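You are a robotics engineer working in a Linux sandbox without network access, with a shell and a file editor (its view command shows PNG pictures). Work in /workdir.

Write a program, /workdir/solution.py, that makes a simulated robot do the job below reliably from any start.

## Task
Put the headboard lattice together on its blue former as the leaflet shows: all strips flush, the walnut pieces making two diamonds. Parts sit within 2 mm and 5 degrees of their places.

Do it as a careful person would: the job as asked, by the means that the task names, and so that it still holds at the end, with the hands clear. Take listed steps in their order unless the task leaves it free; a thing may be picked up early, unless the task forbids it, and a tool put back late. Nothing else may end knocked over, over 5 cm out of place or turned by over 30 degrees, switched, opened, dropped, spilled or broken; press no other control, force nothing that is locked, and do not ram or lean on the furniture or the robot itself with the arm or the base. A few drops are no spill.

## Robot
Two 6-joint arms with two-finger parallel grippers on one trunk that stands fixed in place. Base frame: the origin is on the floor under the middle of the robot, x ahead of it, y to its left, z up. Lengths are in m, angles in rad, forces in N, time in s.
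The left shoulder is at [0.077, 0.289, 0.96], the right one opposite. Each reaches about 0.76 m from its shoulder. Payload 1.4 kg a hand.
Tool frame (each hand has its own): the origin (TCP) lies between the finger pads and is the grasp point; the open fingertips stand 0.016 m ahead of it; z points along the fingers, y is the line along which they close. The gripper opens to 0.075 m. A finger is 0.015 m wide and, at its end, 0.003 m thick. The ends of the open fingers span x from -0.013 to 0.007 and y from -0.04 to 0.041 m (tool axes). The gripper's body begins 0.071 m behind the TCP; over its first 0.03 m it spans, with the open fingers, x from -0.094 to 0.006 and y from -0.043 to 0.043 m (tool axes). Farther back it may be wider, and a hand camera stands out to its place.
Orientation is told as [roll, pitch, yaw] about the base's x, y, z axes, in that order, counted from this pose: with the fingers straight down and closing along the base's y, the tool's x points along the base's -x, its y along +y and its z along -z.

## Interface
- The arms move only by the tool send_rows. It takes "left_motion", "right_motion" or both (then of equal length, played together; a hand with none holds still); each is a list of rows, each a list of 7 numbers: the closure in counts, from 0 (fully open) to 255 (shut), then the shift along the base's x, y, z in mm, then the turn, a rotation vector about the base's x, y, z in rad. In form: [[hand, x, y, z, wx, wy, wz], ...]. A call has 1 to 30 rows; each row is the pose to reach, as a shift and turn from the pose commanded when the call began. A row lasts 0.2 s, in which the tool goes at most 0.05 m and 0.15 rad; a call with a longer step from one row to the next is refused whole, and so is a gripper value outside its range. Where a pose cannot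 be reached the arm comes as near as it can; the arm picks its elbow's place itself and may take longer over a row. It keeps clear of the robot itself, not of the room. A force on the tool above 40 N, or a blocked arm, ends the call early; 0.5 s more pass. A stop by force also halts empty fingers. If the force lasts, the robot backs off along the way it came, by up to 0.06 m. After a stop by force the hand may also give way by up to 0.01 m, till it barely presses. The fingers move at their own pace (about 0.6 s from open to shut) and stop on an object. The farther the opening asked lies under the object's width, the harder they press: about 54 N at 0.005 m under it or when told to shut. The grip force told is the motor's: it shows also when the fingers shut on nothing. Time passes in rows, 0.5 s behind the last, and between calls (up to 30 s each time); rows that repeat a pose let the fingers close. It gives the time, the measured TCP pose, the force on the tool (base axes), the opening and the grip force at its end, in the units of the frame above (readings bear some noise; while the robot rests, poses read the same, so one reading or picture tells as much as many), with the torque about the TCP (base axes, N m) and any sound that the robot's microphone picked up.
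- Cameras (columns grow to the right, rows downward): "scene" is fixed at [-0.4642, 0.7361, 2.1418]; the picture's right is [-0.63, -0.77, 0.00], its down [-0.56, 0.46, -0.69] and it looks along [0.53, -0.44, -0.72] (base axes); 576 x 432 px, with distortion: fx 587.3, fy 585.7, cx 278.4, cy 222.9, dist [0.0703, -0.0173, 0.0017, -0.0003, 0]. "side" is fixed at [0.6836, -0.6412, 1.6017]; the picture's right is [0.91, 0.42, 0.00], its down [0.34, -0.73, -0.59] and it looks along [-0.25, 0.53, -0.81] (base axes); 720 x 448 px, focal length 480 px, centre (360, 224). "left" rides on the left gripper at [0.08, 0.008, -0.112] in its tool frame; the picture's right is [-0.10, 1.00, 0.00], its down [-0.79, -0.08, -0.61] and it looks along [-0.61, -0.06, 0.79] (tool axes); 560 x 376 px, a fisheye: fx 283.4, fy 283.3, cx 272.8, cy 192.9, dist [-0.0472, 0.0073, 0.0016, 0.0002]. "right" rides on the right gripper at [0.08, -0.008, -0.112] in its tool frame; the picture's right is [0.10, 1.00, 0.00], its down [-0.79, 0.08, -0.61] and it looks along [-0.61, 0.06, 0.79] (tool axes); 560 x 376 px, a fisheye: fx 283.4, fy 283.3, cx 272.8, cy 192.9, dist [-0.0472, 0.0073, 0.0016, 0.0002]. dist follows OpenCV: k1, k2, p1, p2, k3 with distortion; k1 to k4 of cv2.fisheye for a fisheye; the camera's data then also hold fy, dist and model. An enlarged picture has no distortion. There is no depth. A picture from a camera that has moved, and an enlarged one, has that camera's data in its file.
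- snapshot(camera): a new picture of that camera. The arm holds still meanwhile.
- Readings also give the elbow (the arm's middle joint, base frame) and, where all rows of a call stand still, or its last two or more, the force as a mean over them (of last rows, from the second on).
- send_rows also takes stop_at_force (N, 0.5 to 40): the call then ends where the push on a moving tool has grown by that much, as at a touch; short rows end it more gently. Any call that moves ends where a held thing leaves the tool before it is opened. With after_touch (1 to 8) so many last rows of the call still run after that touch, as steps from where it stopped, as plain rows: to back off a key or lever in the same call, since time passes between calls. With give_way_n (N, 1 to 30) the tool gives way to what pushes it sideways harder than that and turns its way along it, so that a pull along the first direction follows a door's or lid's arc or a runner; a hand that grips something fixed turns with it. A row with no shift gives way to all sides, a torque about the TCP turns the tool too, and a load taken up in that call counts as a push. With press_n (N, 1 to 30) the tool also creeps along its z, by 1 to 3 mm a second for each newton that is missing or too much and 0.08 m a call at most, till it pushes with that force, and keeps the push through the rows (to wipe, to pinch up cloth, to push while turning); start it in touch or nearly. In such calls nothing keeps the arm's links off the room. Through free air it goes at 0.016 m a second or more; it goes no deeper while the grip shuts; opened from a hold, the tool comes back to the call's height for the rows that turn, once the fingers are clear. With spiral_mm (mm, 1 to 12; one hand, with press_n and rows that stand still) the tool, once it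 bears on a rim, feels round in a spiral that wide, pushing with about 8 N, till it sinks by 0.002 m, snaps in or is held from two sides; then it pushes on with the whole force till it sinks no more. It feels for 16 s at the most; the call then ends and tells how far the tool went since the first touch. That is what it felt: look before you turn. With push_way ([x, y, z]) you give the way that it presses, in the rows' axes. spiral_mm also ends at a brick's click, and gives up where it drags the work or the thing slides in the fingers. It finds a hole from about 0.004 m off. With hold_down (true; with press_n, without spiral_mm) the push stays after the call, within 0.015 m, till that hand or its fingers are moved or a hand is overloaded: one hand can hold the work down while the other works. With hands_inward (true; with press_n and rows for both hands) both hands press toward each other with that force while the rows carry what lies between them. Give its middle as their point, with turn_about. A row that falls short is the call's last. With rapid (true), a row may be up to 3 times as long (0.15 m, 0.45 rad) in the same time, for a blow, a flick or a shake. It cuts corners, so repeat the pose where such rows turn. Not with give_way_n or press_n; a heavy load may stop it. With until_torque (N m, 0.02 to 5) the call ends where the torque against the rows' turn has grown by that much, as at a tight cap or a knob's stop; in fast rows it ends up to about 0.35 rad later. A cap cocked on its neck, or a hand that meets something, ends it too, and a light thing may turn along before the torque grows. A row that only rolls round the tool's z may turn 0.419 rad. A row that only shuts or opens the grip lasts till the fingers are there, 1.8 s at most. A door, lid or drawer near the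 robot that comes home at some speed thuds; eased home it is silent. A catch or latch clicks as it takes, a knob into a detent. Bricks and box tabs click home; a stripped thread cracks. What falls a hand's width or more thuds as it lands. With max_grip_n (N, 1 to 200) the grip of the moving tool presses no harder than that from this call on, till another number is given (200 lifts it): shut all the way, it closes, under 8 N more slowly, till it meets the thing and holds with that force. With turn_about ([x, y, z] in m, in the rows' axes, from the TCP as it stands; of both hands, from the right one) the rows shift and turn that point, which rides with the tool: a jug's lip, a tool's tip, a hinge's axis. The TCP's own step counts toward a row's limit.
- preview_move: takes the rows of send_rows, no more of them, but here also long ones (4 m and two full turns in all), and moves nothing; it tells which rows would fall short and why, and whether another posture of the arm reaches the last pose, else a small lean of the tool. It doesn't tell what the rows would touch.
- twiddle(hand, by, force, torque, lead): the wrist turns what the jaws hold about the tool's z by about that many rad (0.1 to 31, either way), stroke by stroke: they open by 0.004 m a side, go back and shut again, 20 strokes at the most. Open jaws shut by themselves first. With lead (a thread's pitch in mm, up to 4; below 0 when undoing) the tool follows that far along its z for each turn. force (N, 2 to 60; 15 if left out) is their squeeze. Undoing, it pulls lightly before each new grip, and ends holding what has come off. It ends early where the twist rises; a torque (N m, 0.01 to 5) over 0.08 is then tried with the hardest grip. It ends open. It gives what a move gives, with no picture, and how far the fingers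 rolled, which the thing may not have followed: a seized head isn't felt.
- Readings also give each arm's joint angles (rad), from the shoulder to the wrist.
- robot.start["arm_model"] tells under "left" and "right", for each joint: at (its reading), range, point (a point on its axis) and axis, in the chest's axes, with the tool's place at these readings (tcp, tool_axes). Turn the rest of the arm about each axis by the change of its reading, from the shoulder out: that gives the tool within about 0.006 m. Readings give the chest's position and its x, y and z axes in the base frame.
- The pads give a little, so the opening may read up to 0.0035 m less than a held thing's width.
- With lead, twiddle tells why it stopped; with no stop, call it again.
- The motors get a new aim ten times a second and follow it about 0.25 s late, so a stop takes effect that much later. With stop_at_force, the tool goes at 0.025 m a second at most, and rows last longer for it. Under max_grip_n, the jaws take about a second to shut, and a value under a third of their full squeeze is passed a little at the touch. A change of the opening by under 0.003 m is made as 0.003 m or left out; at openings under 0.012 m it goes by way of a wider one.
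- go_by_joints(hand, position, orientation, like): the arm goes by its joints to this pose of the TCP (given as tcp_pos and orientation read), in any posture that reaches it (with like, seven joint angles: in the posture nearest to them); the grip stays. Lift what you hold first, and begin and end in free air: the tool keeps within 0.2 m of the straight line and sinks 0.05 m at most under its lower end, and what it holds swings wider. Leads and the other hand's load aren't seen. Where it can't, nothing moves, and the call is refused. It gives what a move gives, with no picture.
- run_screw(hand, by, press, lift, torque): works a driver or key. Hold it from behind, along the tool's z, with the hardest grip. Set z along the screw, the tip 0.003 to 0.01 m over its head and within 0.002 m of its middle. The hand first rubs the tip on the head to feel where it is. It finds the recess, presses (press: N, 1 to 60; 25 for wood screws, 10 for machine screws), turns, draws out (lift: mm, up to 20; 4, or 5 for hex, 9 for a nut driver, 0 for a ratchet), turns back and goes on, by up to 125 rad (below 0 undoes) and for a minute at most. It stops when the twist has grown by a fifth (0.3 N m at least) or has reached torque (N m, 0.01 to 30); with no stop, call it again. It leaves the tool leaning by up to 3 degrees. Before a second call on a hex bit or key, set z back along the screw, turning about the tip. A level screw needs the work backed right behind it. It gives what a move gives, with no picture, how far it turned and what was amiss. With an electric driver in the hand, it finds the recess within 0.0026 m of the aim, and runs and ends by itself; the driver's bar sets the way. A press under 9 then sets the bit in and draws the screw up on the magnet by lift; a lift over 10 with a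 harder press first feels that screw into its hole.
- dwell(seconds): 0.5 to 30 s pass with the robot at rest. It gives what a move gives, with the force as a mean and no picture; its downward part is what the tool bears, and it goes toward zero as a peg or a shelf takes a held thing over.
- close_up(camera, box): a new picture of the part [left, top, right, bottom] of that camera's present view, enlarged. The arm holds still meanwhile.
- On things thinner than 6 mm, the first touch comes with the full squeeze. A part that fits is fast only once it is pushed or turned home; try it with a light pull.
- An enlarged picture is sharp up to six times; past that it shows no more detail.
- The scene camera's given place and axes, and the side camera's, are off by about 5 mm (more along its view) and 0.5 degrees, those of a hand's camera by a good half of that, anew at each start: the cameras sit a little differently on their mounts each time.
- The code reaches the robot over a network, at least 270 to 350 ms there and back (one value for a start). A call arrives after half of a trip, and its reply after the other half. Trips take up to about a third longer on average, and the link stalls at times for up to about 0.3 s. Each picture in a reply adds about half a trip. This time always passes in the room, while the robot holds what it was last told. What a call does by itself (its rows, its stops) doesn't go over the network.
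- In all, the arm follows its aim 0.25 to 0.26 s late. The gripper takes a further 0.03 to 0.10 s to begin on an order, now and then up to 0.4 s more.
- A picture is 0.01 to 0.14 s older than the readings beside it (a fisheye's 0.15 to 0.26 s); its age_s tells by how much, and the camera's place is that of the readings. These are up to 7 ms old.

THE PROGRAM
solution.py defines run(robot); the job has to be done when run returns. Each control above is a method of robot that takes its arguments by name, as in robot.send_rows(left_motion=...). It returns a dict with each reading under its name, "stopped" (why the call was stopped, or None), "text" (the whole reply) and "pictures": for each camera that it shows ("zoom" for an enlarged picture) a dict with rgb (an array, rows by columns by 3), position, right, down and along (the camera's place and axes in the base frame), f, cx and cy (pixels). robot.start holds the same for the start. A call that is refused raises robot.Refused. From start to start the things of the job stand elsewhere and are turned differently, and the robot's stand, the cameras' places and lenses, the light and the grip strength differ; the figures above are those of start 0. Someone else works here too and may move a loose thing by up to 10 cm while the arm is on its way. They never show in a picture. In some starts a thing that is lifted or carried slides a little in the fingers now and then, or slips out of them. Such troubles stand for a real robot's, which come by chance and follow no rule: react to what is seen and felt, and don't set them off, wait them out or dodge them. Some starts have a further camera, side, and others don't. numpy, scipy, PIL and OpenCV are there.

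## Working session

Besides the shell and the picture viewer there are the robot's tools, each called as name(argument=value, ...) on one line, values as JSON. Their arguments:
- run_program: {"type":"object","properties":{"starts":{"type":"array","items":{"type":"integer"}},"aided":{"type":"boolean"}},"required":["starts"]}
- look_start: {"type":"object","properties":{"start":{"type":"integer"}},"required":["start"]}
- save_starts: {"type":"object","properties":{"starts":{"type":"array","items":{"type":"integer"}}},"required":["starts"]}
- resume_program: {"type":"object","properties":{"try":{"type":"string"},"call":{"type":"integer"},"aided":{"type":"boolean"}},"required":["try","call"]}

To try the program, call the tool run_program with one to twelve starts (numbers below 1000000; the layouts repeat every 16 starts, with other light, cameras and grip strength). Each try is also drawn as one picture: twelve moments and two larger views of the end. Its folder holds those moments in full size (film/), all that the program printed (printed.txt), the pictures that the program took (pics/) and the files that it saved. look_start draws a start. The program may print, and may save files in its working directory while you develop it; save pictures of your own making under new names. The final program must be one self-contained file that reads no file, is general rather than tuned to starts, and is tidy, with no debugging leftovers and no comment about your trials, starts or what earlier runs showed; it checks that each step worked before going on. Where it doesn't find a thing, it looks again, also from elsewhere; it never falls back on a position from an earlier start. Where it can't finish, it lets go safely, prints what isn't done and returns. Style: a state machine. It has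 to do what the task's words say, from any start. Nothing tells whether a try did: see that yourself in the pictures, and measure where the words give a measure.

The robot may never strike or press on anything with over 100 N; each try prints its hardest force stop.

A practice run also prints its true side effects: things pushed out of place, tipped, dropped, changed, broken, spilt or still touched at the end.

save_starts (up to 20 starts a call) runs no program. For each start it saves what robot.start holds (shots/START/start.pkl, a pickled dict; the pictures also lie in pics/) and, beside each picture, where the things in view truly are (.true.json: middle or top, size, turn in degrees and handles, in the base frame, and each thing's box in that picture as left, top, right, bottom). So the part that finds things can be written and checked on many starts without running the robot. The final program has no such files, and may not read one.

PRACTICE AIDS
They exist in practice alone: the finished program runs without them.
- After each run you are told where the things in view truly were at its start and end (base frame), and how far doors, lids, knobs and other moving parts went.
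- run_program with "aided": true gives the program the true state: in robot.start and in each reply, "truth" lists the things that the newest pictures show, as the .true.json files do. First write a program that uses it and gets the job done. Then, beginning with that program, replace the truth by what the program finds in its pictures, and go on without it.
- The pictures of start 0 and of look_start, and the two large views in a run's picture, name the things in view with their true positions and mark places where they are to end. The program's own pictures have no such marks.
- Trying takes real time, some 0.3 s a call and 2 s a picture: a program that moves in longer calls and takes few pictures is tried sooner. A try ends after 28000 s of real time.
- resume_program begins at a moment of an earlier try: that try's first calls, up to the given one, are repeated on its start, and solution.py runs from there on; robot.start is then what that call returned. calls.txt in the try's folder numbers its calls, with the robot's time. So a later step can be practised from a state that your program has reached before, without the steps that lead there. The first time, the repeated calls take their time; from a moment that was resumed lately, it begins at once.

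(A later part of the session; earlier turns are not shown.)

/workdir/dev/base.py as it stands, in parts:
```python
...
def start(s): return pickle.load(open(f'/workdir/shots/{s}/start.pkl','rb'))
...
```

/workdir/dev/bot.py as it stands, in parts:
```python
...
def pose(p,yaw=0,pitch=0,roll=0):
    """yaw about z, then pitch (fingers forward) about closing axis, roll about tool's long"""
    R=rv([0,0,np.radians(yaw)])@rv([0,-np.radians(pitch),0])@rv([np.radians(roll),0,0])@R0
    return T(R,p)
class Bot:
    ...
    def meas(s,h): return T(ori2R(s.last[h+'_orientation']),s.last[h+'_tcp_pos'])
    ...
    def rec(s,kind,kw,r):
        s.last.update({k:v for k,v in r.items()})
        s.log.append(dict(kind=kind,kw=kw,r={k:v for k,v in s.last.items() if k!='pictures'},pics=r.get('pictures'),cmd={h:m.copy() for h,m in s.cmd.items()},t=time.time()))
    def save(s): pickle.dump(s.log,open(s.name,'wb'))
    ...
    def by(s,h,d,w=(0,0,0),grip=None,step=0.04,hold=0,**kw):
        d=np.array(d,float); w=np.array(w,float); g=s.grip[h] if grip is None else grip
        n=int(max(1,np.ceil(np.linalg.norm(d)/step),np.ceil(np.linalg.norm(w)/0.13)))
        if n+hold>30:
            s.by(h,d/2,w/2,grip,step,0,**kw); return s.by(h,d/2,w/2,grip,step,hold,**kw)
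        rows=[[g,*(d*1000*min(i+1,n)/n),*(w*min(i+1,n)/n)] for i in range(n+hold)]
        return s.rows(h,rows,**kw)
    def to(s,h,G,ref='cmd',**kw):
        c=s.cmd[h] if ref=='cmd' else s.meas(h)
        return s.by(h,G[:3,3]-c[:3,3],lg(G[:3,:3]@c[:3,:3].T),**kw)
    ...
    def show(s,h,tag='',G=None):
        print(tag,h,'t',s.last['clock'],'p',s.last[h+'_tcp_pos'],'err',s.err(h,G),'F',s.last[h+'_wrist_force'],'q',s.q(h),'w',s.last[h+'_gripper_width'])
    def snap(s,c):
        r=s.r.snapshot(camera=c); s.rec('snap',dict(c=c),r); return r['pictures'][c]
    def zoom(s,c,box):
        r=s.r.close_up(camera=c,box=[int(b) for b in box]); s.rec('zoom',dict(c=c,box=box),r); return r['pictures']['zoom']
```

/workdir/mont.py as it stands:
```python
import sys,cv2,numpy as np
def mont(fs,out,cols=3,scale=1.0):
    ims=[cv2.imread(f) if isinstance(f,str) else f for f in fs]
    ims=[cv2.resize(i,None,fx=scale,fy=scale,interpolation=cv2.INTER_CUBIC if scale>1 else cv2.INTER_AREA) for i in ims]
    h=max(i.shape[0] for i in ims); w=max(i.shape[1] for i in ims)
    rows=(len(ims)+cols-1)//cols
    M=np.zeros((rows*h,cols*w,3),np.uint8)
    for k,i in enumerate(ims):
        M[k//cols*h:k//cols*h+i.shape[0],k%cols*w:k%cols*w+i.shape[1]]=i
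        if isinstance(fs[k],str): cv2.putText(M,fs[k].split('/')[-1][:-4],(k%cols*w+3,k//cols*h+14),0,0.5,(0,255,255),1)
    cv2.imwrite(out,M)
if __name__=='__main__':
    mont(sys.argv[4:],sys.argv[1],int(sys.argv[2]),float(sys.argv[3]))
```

View /workdir/v/a.png

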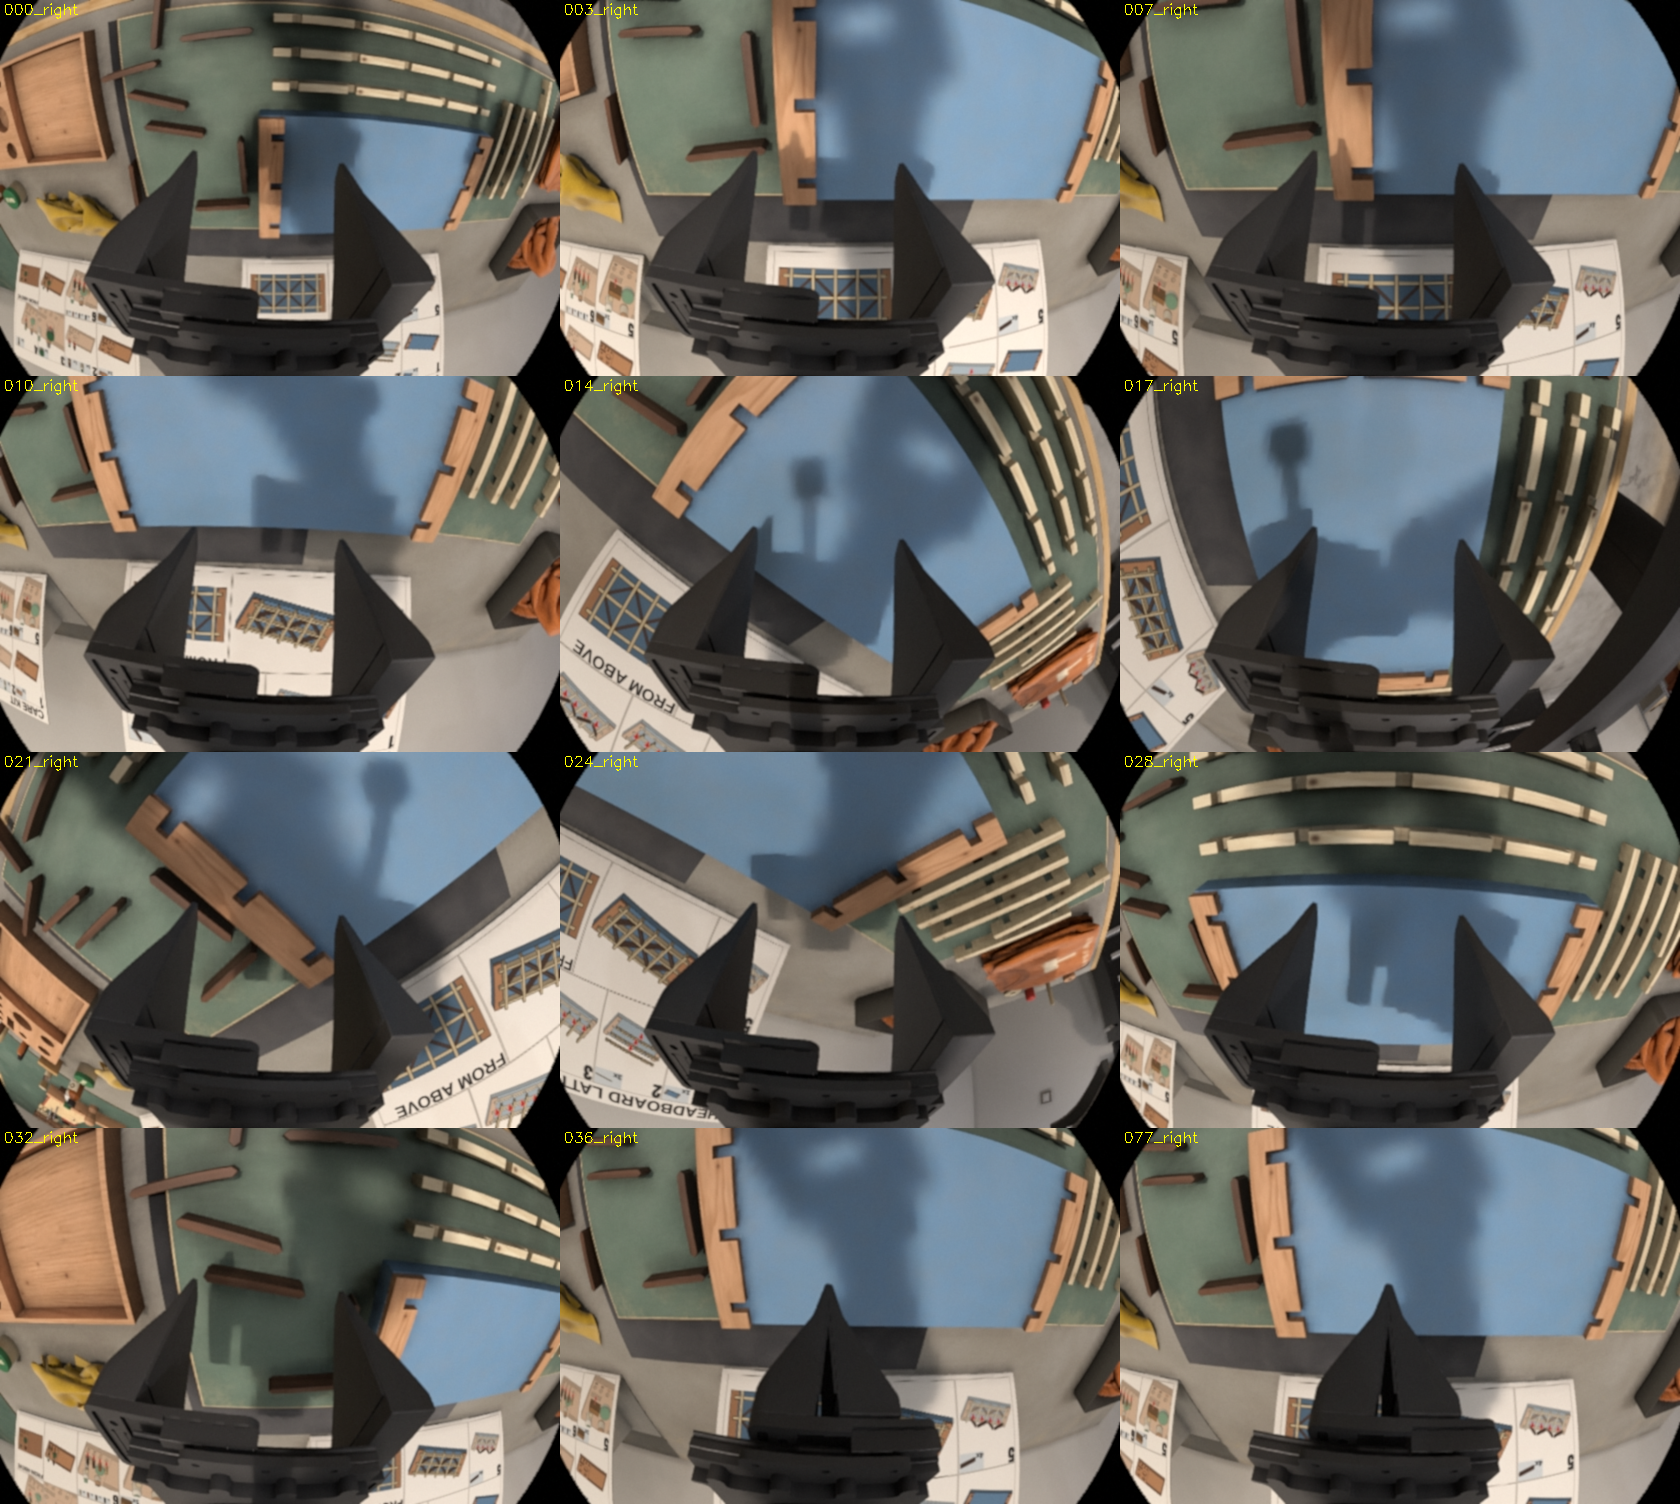

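```bash
cd /workdir; P=runs/003_start10/pics; python3 mont.py v/a.png 3 1 $P/004_zoom.png $P/008_zoom.png $P/022_zoom.png $P/025_zoom.png $P/029_zoom.png $P/033_zoom.png; cat $P/004_zoom.json
```

```text
{"position": [0.3904, -0.1976, 0.9726], "right": [-0.0948, 0.9955, 0.0068], "down": [0.7813, 0.0701, 0.6203], "along": [0.617, 0.0641, -0.7843], "f": 675.1, "cx": 288.7, "cy": 407.8, "age_s": 0.192}
```

View /workdir/v/a.png

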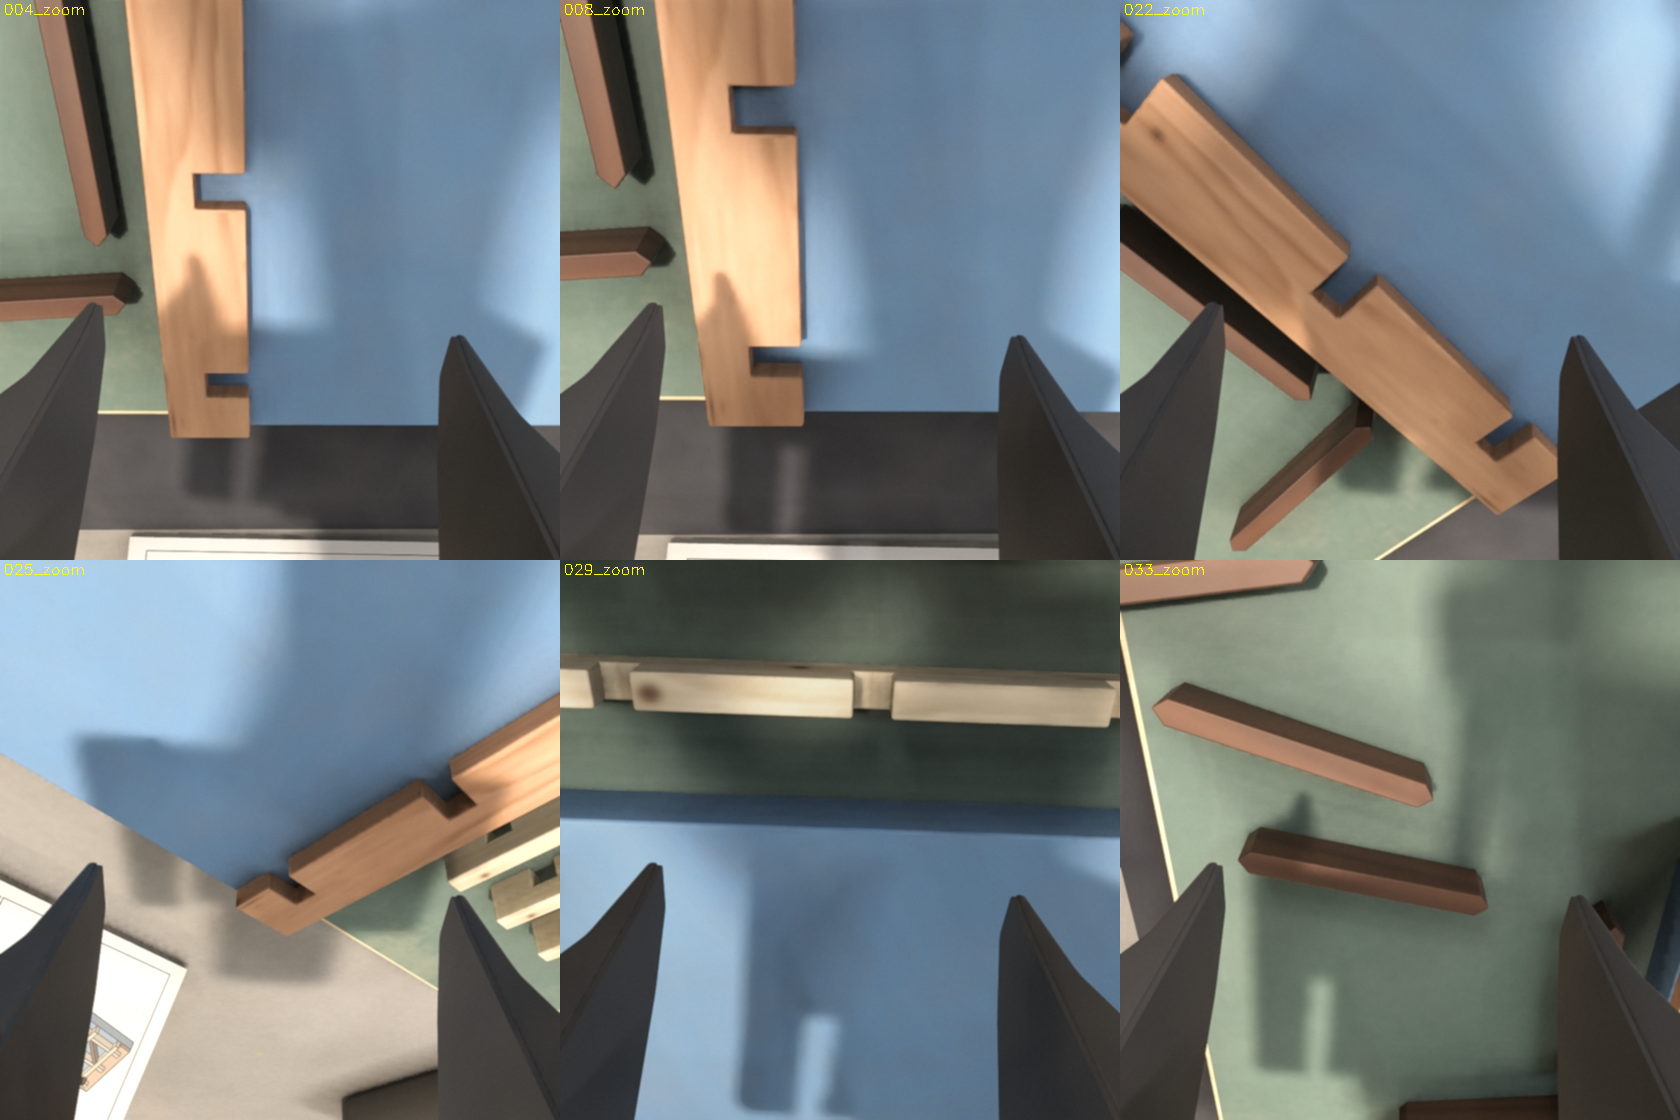

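```bash
cd /workdir; cat > solution.py <<'E'
import sys,os; sys.path.insert(0,'/workdir/dev')
from bot import *
def run(robot):
    b=Bot(robot)
    r=b.to('left',pose([0.30,0.35,0.97]))
    h='right'
    b.to(h,pose([0.47,-0.17,0.83],0,0),grip=255); b.show(h)
    for i in range(10):
        r=robot.dwell(seconds=0.5); b.rec('dwell',{},r); b.show(h,'dwell')
    for i in range(6):
        b.by(h,[0,0,0]); b.show(h,'still')
    b.zoom('scene',[280,0,480,200])
    b.snap('side')
    r=b.by(h,[0,0,-0.03],step=0.005); b.show(h)
    r=b.by(h,[0,0,0],hold=14,press_n=4); print(r['text'][-400:]); b.show(h,'press'); b.snap(h)
    r=b.by(h,[0,0,0],hold=9,press_n=4);  b.show(h,'press')
    b.cmd[h]=b.meas(h)
    b.by(h,[0,0,0]); b.show(h,'after')
    b.by(h,[0,0,0.003]); b.show(h,'up')
    b.by(h,[0,0,0.002]); b.show(h,'up')
    b.snap('scene');b.snap(h)
    r=b.by(h,[0,0,0],hold=19,press_n=8,push_way=[0,-1,0]); print(r['text'][-400:]); b.show(h,'side'); b.snap(h)
    r=b.by(h,[0,0,0],hold=9,press_n=15,push_way=[0,-1,0]); print(r['text'][-400:]); b.show(h,'side'); b.snap(h)
    b.snap('scene')
    b.cmd[h]=b.meas(h)
    b.by(h,[0,0.02,0]); b.by(h,[0,0,0.08]); b.show(h); b.snap('scene')
    b.save()
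E
```

```text
(no output)
```

run_program(starts=[10])

```text
start 10: the program ran to its end; ended at 49 s after 37 calls; force stops 0; side effects: none; picture: runs/004_start10/film.png
truly, at the start (base frame, m): long lattice strip middle [0.25, -0.05, 0.749], turned -90.0 degrees; long lattice strip middle [0.291, -0.05, 0.749], turned -90.0 degrees; long lattice strip middle [0.332, -0.05, 0.749], turned -90.0 degrees; short lattice strip middle [0.4, 0.166, 0.749], turned -90.0 degrees; short lattice strip middle [0.4, 0.206, 0.749], turned -90.0 degrees; short lattice strip middle [0.4, 0.246, 0.749], turned -90.0 degrees; short lattice strip middle [0.332, 0.289, 0.749], turned 97.0 degrees; short lattice strip middle [0.4, 0.326, 0.749], turned -90.0 degrees; walnut diagonal middle [0.302, -0.392, 0.749], turned 97.0 degrees; walnut diagonal middle [0.48, -0.424, 0.74], turned -7.0 degrees; walnut diagonal middle [0.238, -0.348, 0.749], turned 173.0 degrees; walnut diagonal middle [0.345, -0.358, 0.749], turned 72.0 degrees; walnut diagonal middle [0.268, -0.279, 0.749], turned -86.0 degrees; walnut diagonal middle [0.51, -0.285, 0.749], turned -86.0 degrees; walnut diagonal middle [0.387, -0.339, 0.749], turned -102.0 degrees; walnut diagonal middle [0.444, -0.252, 0.749], turned -177.0 degrees
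truly, at the end (base frame, m): long lattice strip middle [0.25, -0.05, 0.749], turned -90.0 degrees; long lattice strip middle [0.291, -0.05, 0.749], turned -90.0 degrees; long lattice strip middle [0.332, -0.05, 0.749], turned -90.0 degrees; short lattice strip middle [0.4, 0.166, 0.749], turned -90.0 degrees; short lattice strip middle [0.4, 0.206, 0.749], turned -90.0 degrees; short lattice strip middle [0.4, 0.246, 0.749], turned -90.0 degrees; short lattice strip middle [0.332, 0.289, 0.749], turned 97.0 degrees; short lattice strip middle [0.4, 0.326, 0.749], turned -90.0 degrees; walnut diagonal middle [0.302, -0.392, 0.749], turned 97.0 degrees; walnut diagonal middle [0.48, -0.424, 0.74], turned -7.0 degrees; walnut diagonal middle [0.238, -0.348, 0.749], turned 173.0 degrees; walnut diagonal middle [0.345, -0.358, 0.749], turned 72.0 degrees; walnut diagonal middle [0.268, -0.279, 0.749], turned -86.0 degrees; walnut diagonal middle [0.51, -0.289, 0.749], turned -85.0 degrees; walnut diagonal middle [0.387, -0.339, 0.749], turned -102.0 degrees; walnut diagonal middle [0.444, -0.253, 0.749], turned -178.0 degrees
.17  0.12] F [0.1, -0.2, -0.2] q [0.279 0.925 1.189 1.023 1.566 0.276] w 0.0
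 force: [-0.96, -0.37, 3.15]
right_wrist_torque: [-0.02, -0.03, 0.01]
right_gripper_width: 0.0
right_grasp_force: 42.0
right_joint angles: [0.279, 0.962, 0.0, 1.218, 0.953, 1.566, 0.276]
right_elbow: [0.2882, -0.235, 1.1109]
right joints allow a turn about the tool's z of: [1.745, -2.443]
chest position: [-0.0002, -0.0, 0.9601]
chest axes: [[1.0, 0.0, 0.0001], [0.0, 1.0, 0.0], [-0.0001, 0.0, 1.0]]
press right t 30.2 p [0.471, -0.1691, 0.7791] err [  1.     0.9  -20.9    0.4   -0.29   0.12] F [-1.0, -0.6, 4.5] q [0.279 0.962 1.218 0.953 1.566 0.276] w 0.0
press right t 33.5 p [0.471, -0.1691, 0.7789] err [  1.     0.9  -21.1    0.4   -0.29   0.12] F [-0.3, -0.8, 6.3] q [0.279 0.963 1.218 0.953 1.566 0.276] w 0.0
after right t 34.6 p [0.471, -0.1691, 0.779] err [0.  0.  0.1 0.  0.  0. ] F [-0.1, 0.8, 4.6] q [0.279 0.963 1.218 0.953 1.566 0.276] w 0.0
up right t 35.6 p [0.471, -0.169, 0.7794] err [ 0.   0.1 -2.5  0.   0.   0. ] F [1.0, -0.5, 3.5] q [0.279 0.962 1.218 0.953 1.566 0.278] w 0.0
up right t 36.6 p [0.471, -0.1692, 0.7796] err [ 0.  -0.1 -4.3  0.   0.   0. ] F [0.4, -0.6, 3.5] q [0.278 0.962 1.218 0.955 1.566 0.276] w 0.0
 [3.47, 3.96, 4.24]
right_wrist_torque: [0.05, -0.06, -0.01]
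right_gripper_width: 0.0
right_grasp_force: 42.4
right_joint angles: [0.202, 0.923, 0.0, 1.293, 0.899, 1.511, 0.199]
right_elbow: [0.2861, -0.2529, 1.1191]
right joints allow a turn about the tool's z of: [1.92, -2.269]
chest position: [-0.0002, 0.0001, 0.9601]
chest axes: [[1.0, 0.0, 0.0001], [0.0, 1.0, -0.0001], [-0.0001, 0.0001, 1.0]]
side right t 42.3 p [0.4729, -0.1959, 0.779] err [  1.9  -26.8   -4.9    3.32  -0.51   0.15] F [-0.4, 3.5, 4.2] q [0.202 0.923 1.293 0.899 1.511 0.199] w 0.0
ce: [3.07, 7.35, 3.74]
right_wrist_torque: [0.06, -0.07, -0.01]
right_gripper_width: 0.0
right_grasp_force: 41.9
right_joint angles: [0.138, 0.902, 0.0, 1.335, 0.867, 1.449, 0.131]
right_elbow: [0.285, -0.269, 1.124]
right joints allow a turn about the tool's z of: [1.92, -2.269]
chest position: [-0.0002, 0.0001, 0.9601]
chest axes: [[1.0, 0.0, 0.0001], [0.0, 1.0, -0.0002], [-0.0001, 0.0002, 1.0]]
side right t 45.7 p [0.4741, -0.2161, 0.7795] err [  3.1  -47.    -4.4    6.82  -0.76   0.48] F [-3.1, 6.8, 4.1] q [0.138 0.902 1.335 0.867 1.449 0.131] w 0.0
 right t 48.8 p [0.4683, -0.2277, 0.8438] err [ -5.8  -31.6  -15.7   -6.02   1.23  -0.56] F [-0.7, 0.5, -0.2] q [0.152 0.817 1.222 1.105 1.55  0.15 ] w 0.0
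```

```bash
cd /workdir; head -18 runs/004_start10/printed.txt; P=runs/004_start10/pics; ls $P | grep png | tr '\n' ' '; python3 mont.py v/a.png 3 1 $(ls $P/*.png | grep -v 000_)
```

```text
 right t 4.3 p [0.4716, -0.1692, 0.8313] err [ 1.6   0.8   1.3   0.57 -0.51  0.23] F [-4.7, -1.4, -0.2] q [0.278 0.89  1.138 1.103 1.564 0.274] w 0.0
dwell right t 5.6 p [0.472, -0.1687, 0.8316] err [ 2.    1.3   1.6   0.57 -0.63  0.23] F [-1.3, -0.1, 0.4] q [0.278 0.888 1.138 1.101 1.564 0.274] w 0.0
dwell right t 6.9 p [0.4719, -0.1687, 0.8316] err [ 1.9   1.3   1.6   0.57 -0.63  0.23] F [-0.9, 0.3, 0.5] q [0.278 0.888 1.138 1.101 1.564 0.274] w 0.0
dwell right t 8.2 p [0.472, -0.1685, 0.8315] err [ 2.    1.5   1.5   0.57 -0.63  0.23] F [-1.2, 0.3, 0.5] q [0.278 0.888 1.138 1.101 1.564 0.274] w 0.0
dwell right t 9.5 p [0.472, -0.1685, 0.8315] err [ 2.    1.5   1.5   0.57 -0.63  0.23] F [-1.5, -1.0, -0.1] q [0.278 0.888 1.138 1.101 1.564 0.274] w 0.0
dwell right t 10.8 p [0.472, -0.1685, 0.8315] err [ 2.    1.5   1.5   0.57 -0.63  0.23] F [-0.3, -0.5, 0.0] q [0.278 0.888 1.138 1.101 1.564 0.274] w 0.0
dwell right t 12.2 p [0.472, -0.1685, 0.8315] err [ 2.    1.5   1.5   0.57 -0.63  0.23] F [-2.5, -0.2, 0.7] q [0.278 0.888 1.138 1.101 1.564 0.274] w 0.0
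dwell right t 13.4 p [0.472, -0.1685, 0.8315] err [ 2.    1.5   1.5   0.57 -0.63  0.23] F [-1.9, -0.5, 0.7] q [0.278 0.888 1.138 1.101 1.564 0.274] w 0.0
dwell right t 14.8 p [0.472, -0.1684, 0.8315] err [ 2.    1.6   1.5   0.57 -0.63  0.23] F [-0.6, 0.0, -0.5] q [0.278 0.888 1.138 1.101 1.564 0.274] w 0.0
dwell right t 16.1 p [0.472, -0.1684, 0.8315] err [ 2.    1.6   1.5   0.57 -0.63  0.23] F [-0.7, -0.5, 0.1] q [0.278 0.89  1.138 1.101 1.564 0.274] w 0.0
dwell right t 17.4 p [0.472, -0.1684, 0.8315] err [ 2.    1.6   1.5   0.57 -0.63  0.23] F [-0.1, -0.1, -0.2] q [0.278 0.89  1.138 1.101 1.564 0.274] w 0.0
still right t 18.4 p [0.472, -0.1684, 0.8314] err [ 2.    1.6   1.4   0.57 -0.63  0.23] F [-1.5, -0.5, 0.4] q [0.278 0.89  1.138 1.101 1.564 0.274] w 0.0
still right t 19.5 p [0.472, -0.1684, 0.8314] err [ 2.    1.6   1.4   0.57 -0.63  0.23] F [-1.0, -0.5, -0.7] q [0.278 0.89  1.138 1.101 1.564 0.274] w 0.0
still right t 20.5 p [0.472, -0.1684, 0.8314] err [ 2.    1.6   1.4   0.57 -0.63  0.23] F [-0.3, -0.2, 0.2] q [0.278 0.89  1.138 1.101 1.564 0.274] w 0.0
still right t 21.5 p [0.472, -0.1684, 0.8314] err [ 2.    1.6   1.4   0.57 -0.63  0.23] F [-2.1, 0.6, 0.1] q [0.278 0.89  1.138 1.101 1.564 0.274] w 0.0
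still right t 22.5 p [0.472, -0.1684, 0.8314] err [ 2.    1.6   1.4   0.57 -0.63  0.23] F [-1.3, -0.4, 0.0] q [0.278 0.89  1.138 1.101 1.564 0.274] w 0.0
still right t 23.5 p [0.472, -0.1684, 0.8314] err [ 2.    1.6   1.4   0.57 -0.63  0.23] F [-0.8, -0.2, -0.1] q [0.279 0.89  1.138 1.101 1.564 0.274] w 0.0
 right t 26.4 p [0.4706, -0.1692, 0.8032] err [ 0.6   0.8   3.2   0.4  -0.17  0.12] F [0.1, -0.2, -0.2] q [0.279 0.925 1.189 1.023 1.566 0.276] w 0.0
000_left.png 000_right.png 000_scene.png 000_side.png 023_zoom.png 024_side.png 028_right.png 034_scene.png 035_right.png 038_right.png 040_right.png 041_scene.png 044_scene.png 
```

View /workdir/v/a.png

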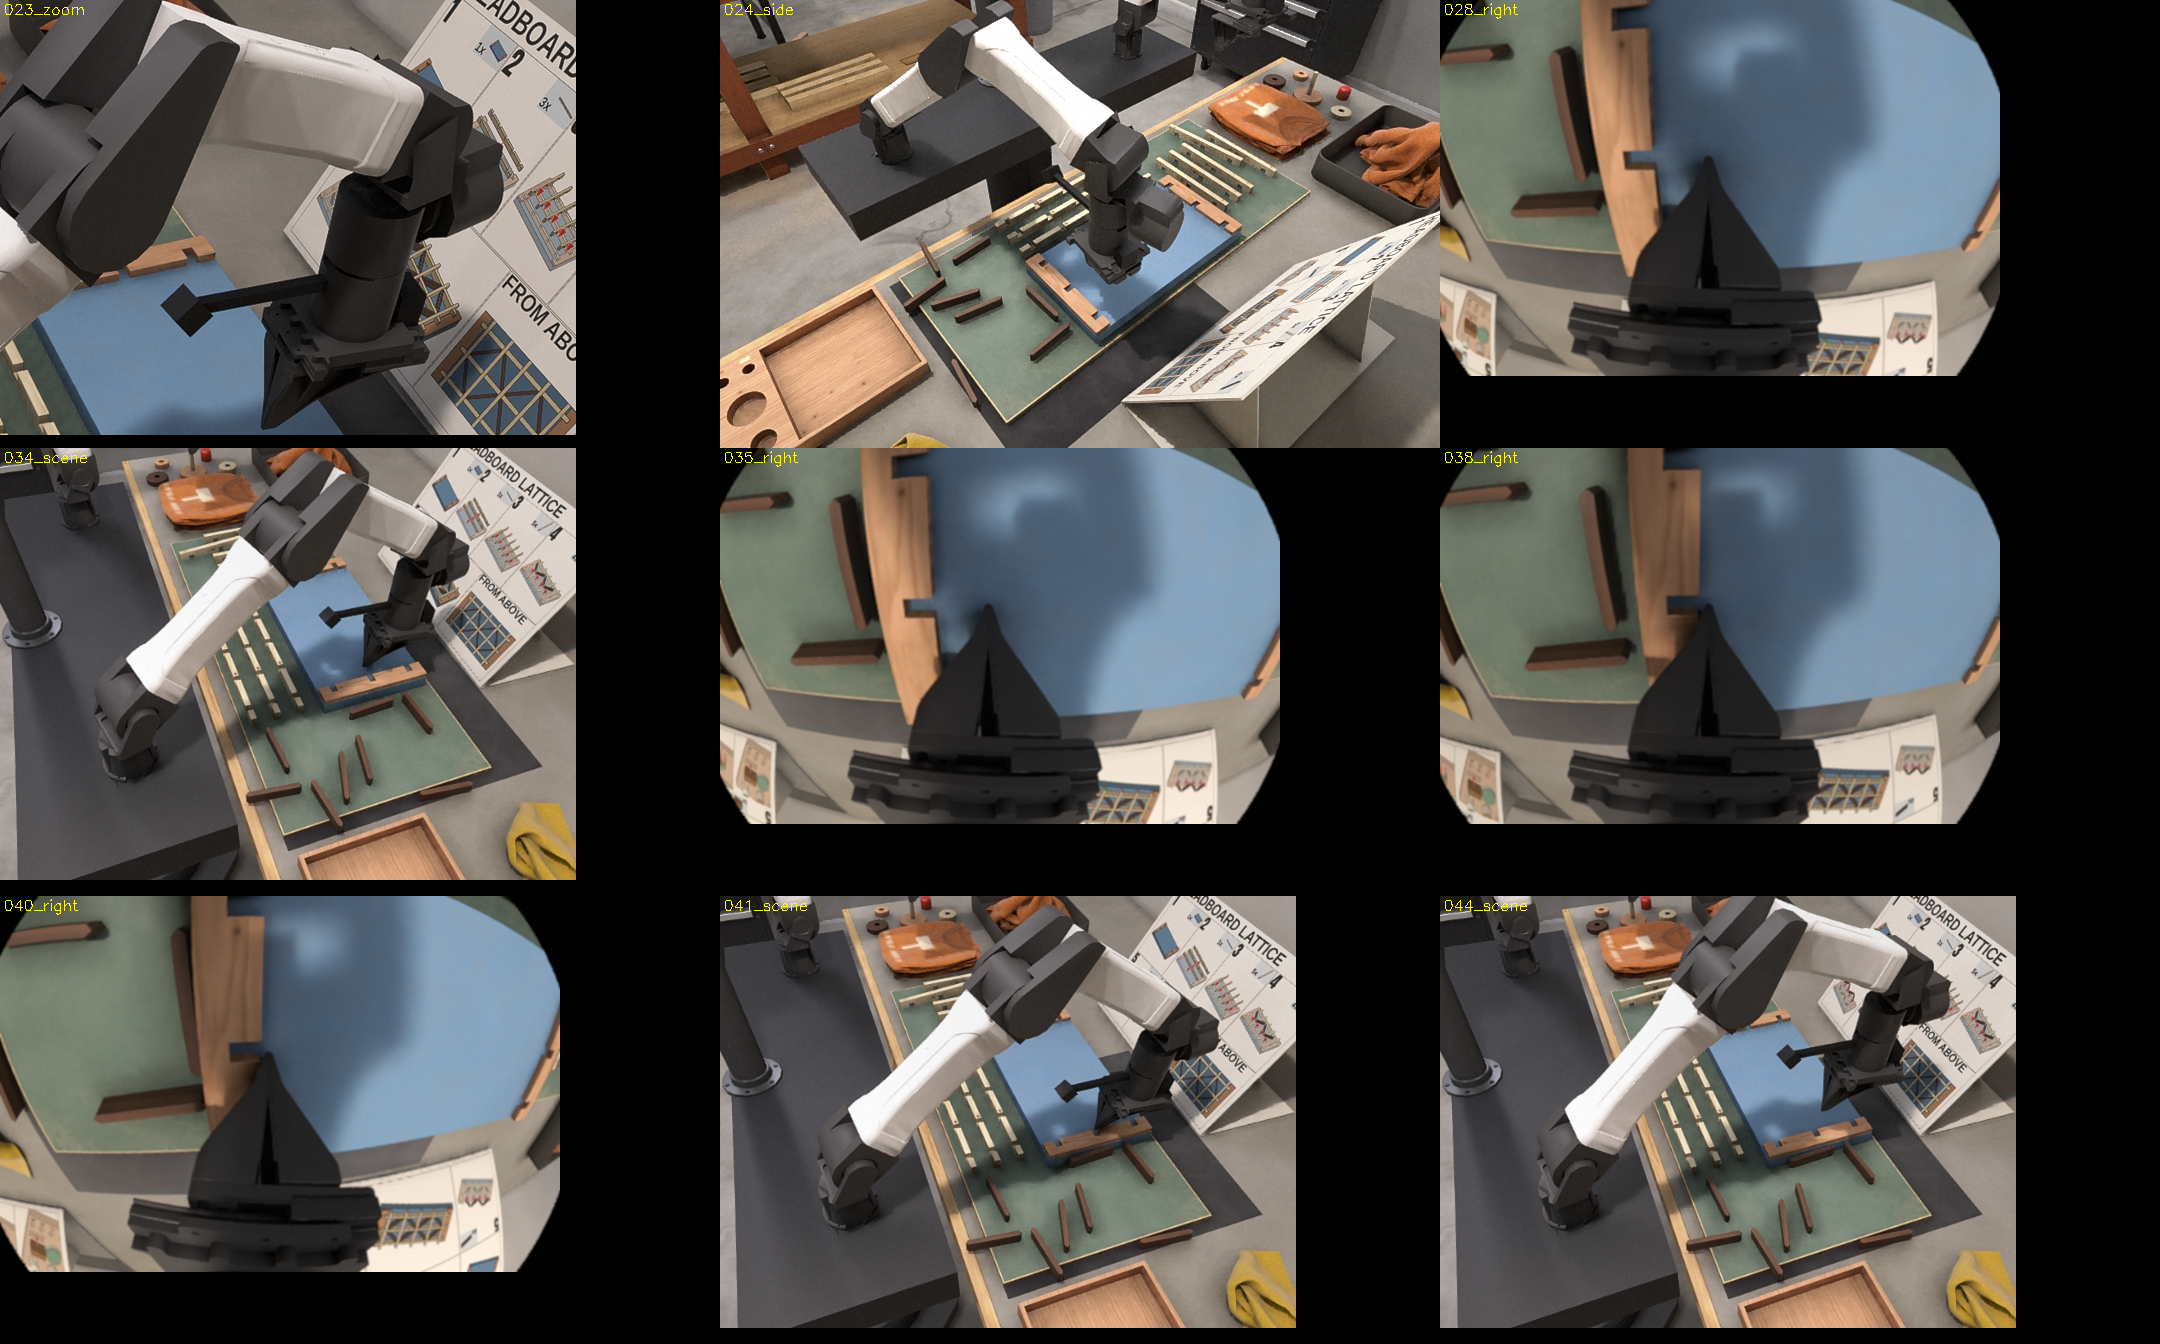

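```bash
cd /workdir; python3 mont.py v/a.png 4 0.8 $(for s in 0 1 2 3 4 5 6 7 8 9 10 11 12 13 14 15; do echo shots/$s/pics/000_right.png; done)
cat > t2.py <<'E'
import sys; sys.path.insert(0,'dev')
from base import *
from mont import mont
out=[]
for s in range(16):
    im=start(s)['pictures']['right']['rgb'].astype(np.float32); im=cv2.GaussianBlur(im,(0,0),0.8)+8
    L=np.log(im); a=L[...,0]-L[...,1]; b=L[...,2]-L[...,1]
    H=np.zeros((300,300,3),np.float32); N=np.zeros((300,300),np.float32)
    i=np.clip((a*150+130).astype(int),0,299); j=np.clip((-b*150+130).astype(int),0,299)
    np.add.at(H,(j,i),im-8); np.add.at(N,(j,i),1)
    H=H/np.maximum(N,1)[...,None]; H[N<3]=255
    H=H.astype(np.uint8)[...,::-1].copy()
    cv2.line(H,(130,0),(130,299),(200,200,200)); cv2.line(H,(0,130),(299,130),(200,200,200))
    out.append(H)
mont(out,'v/b.png',4,1.3)
E
python3 t2.py
```

```text
(no output)
```

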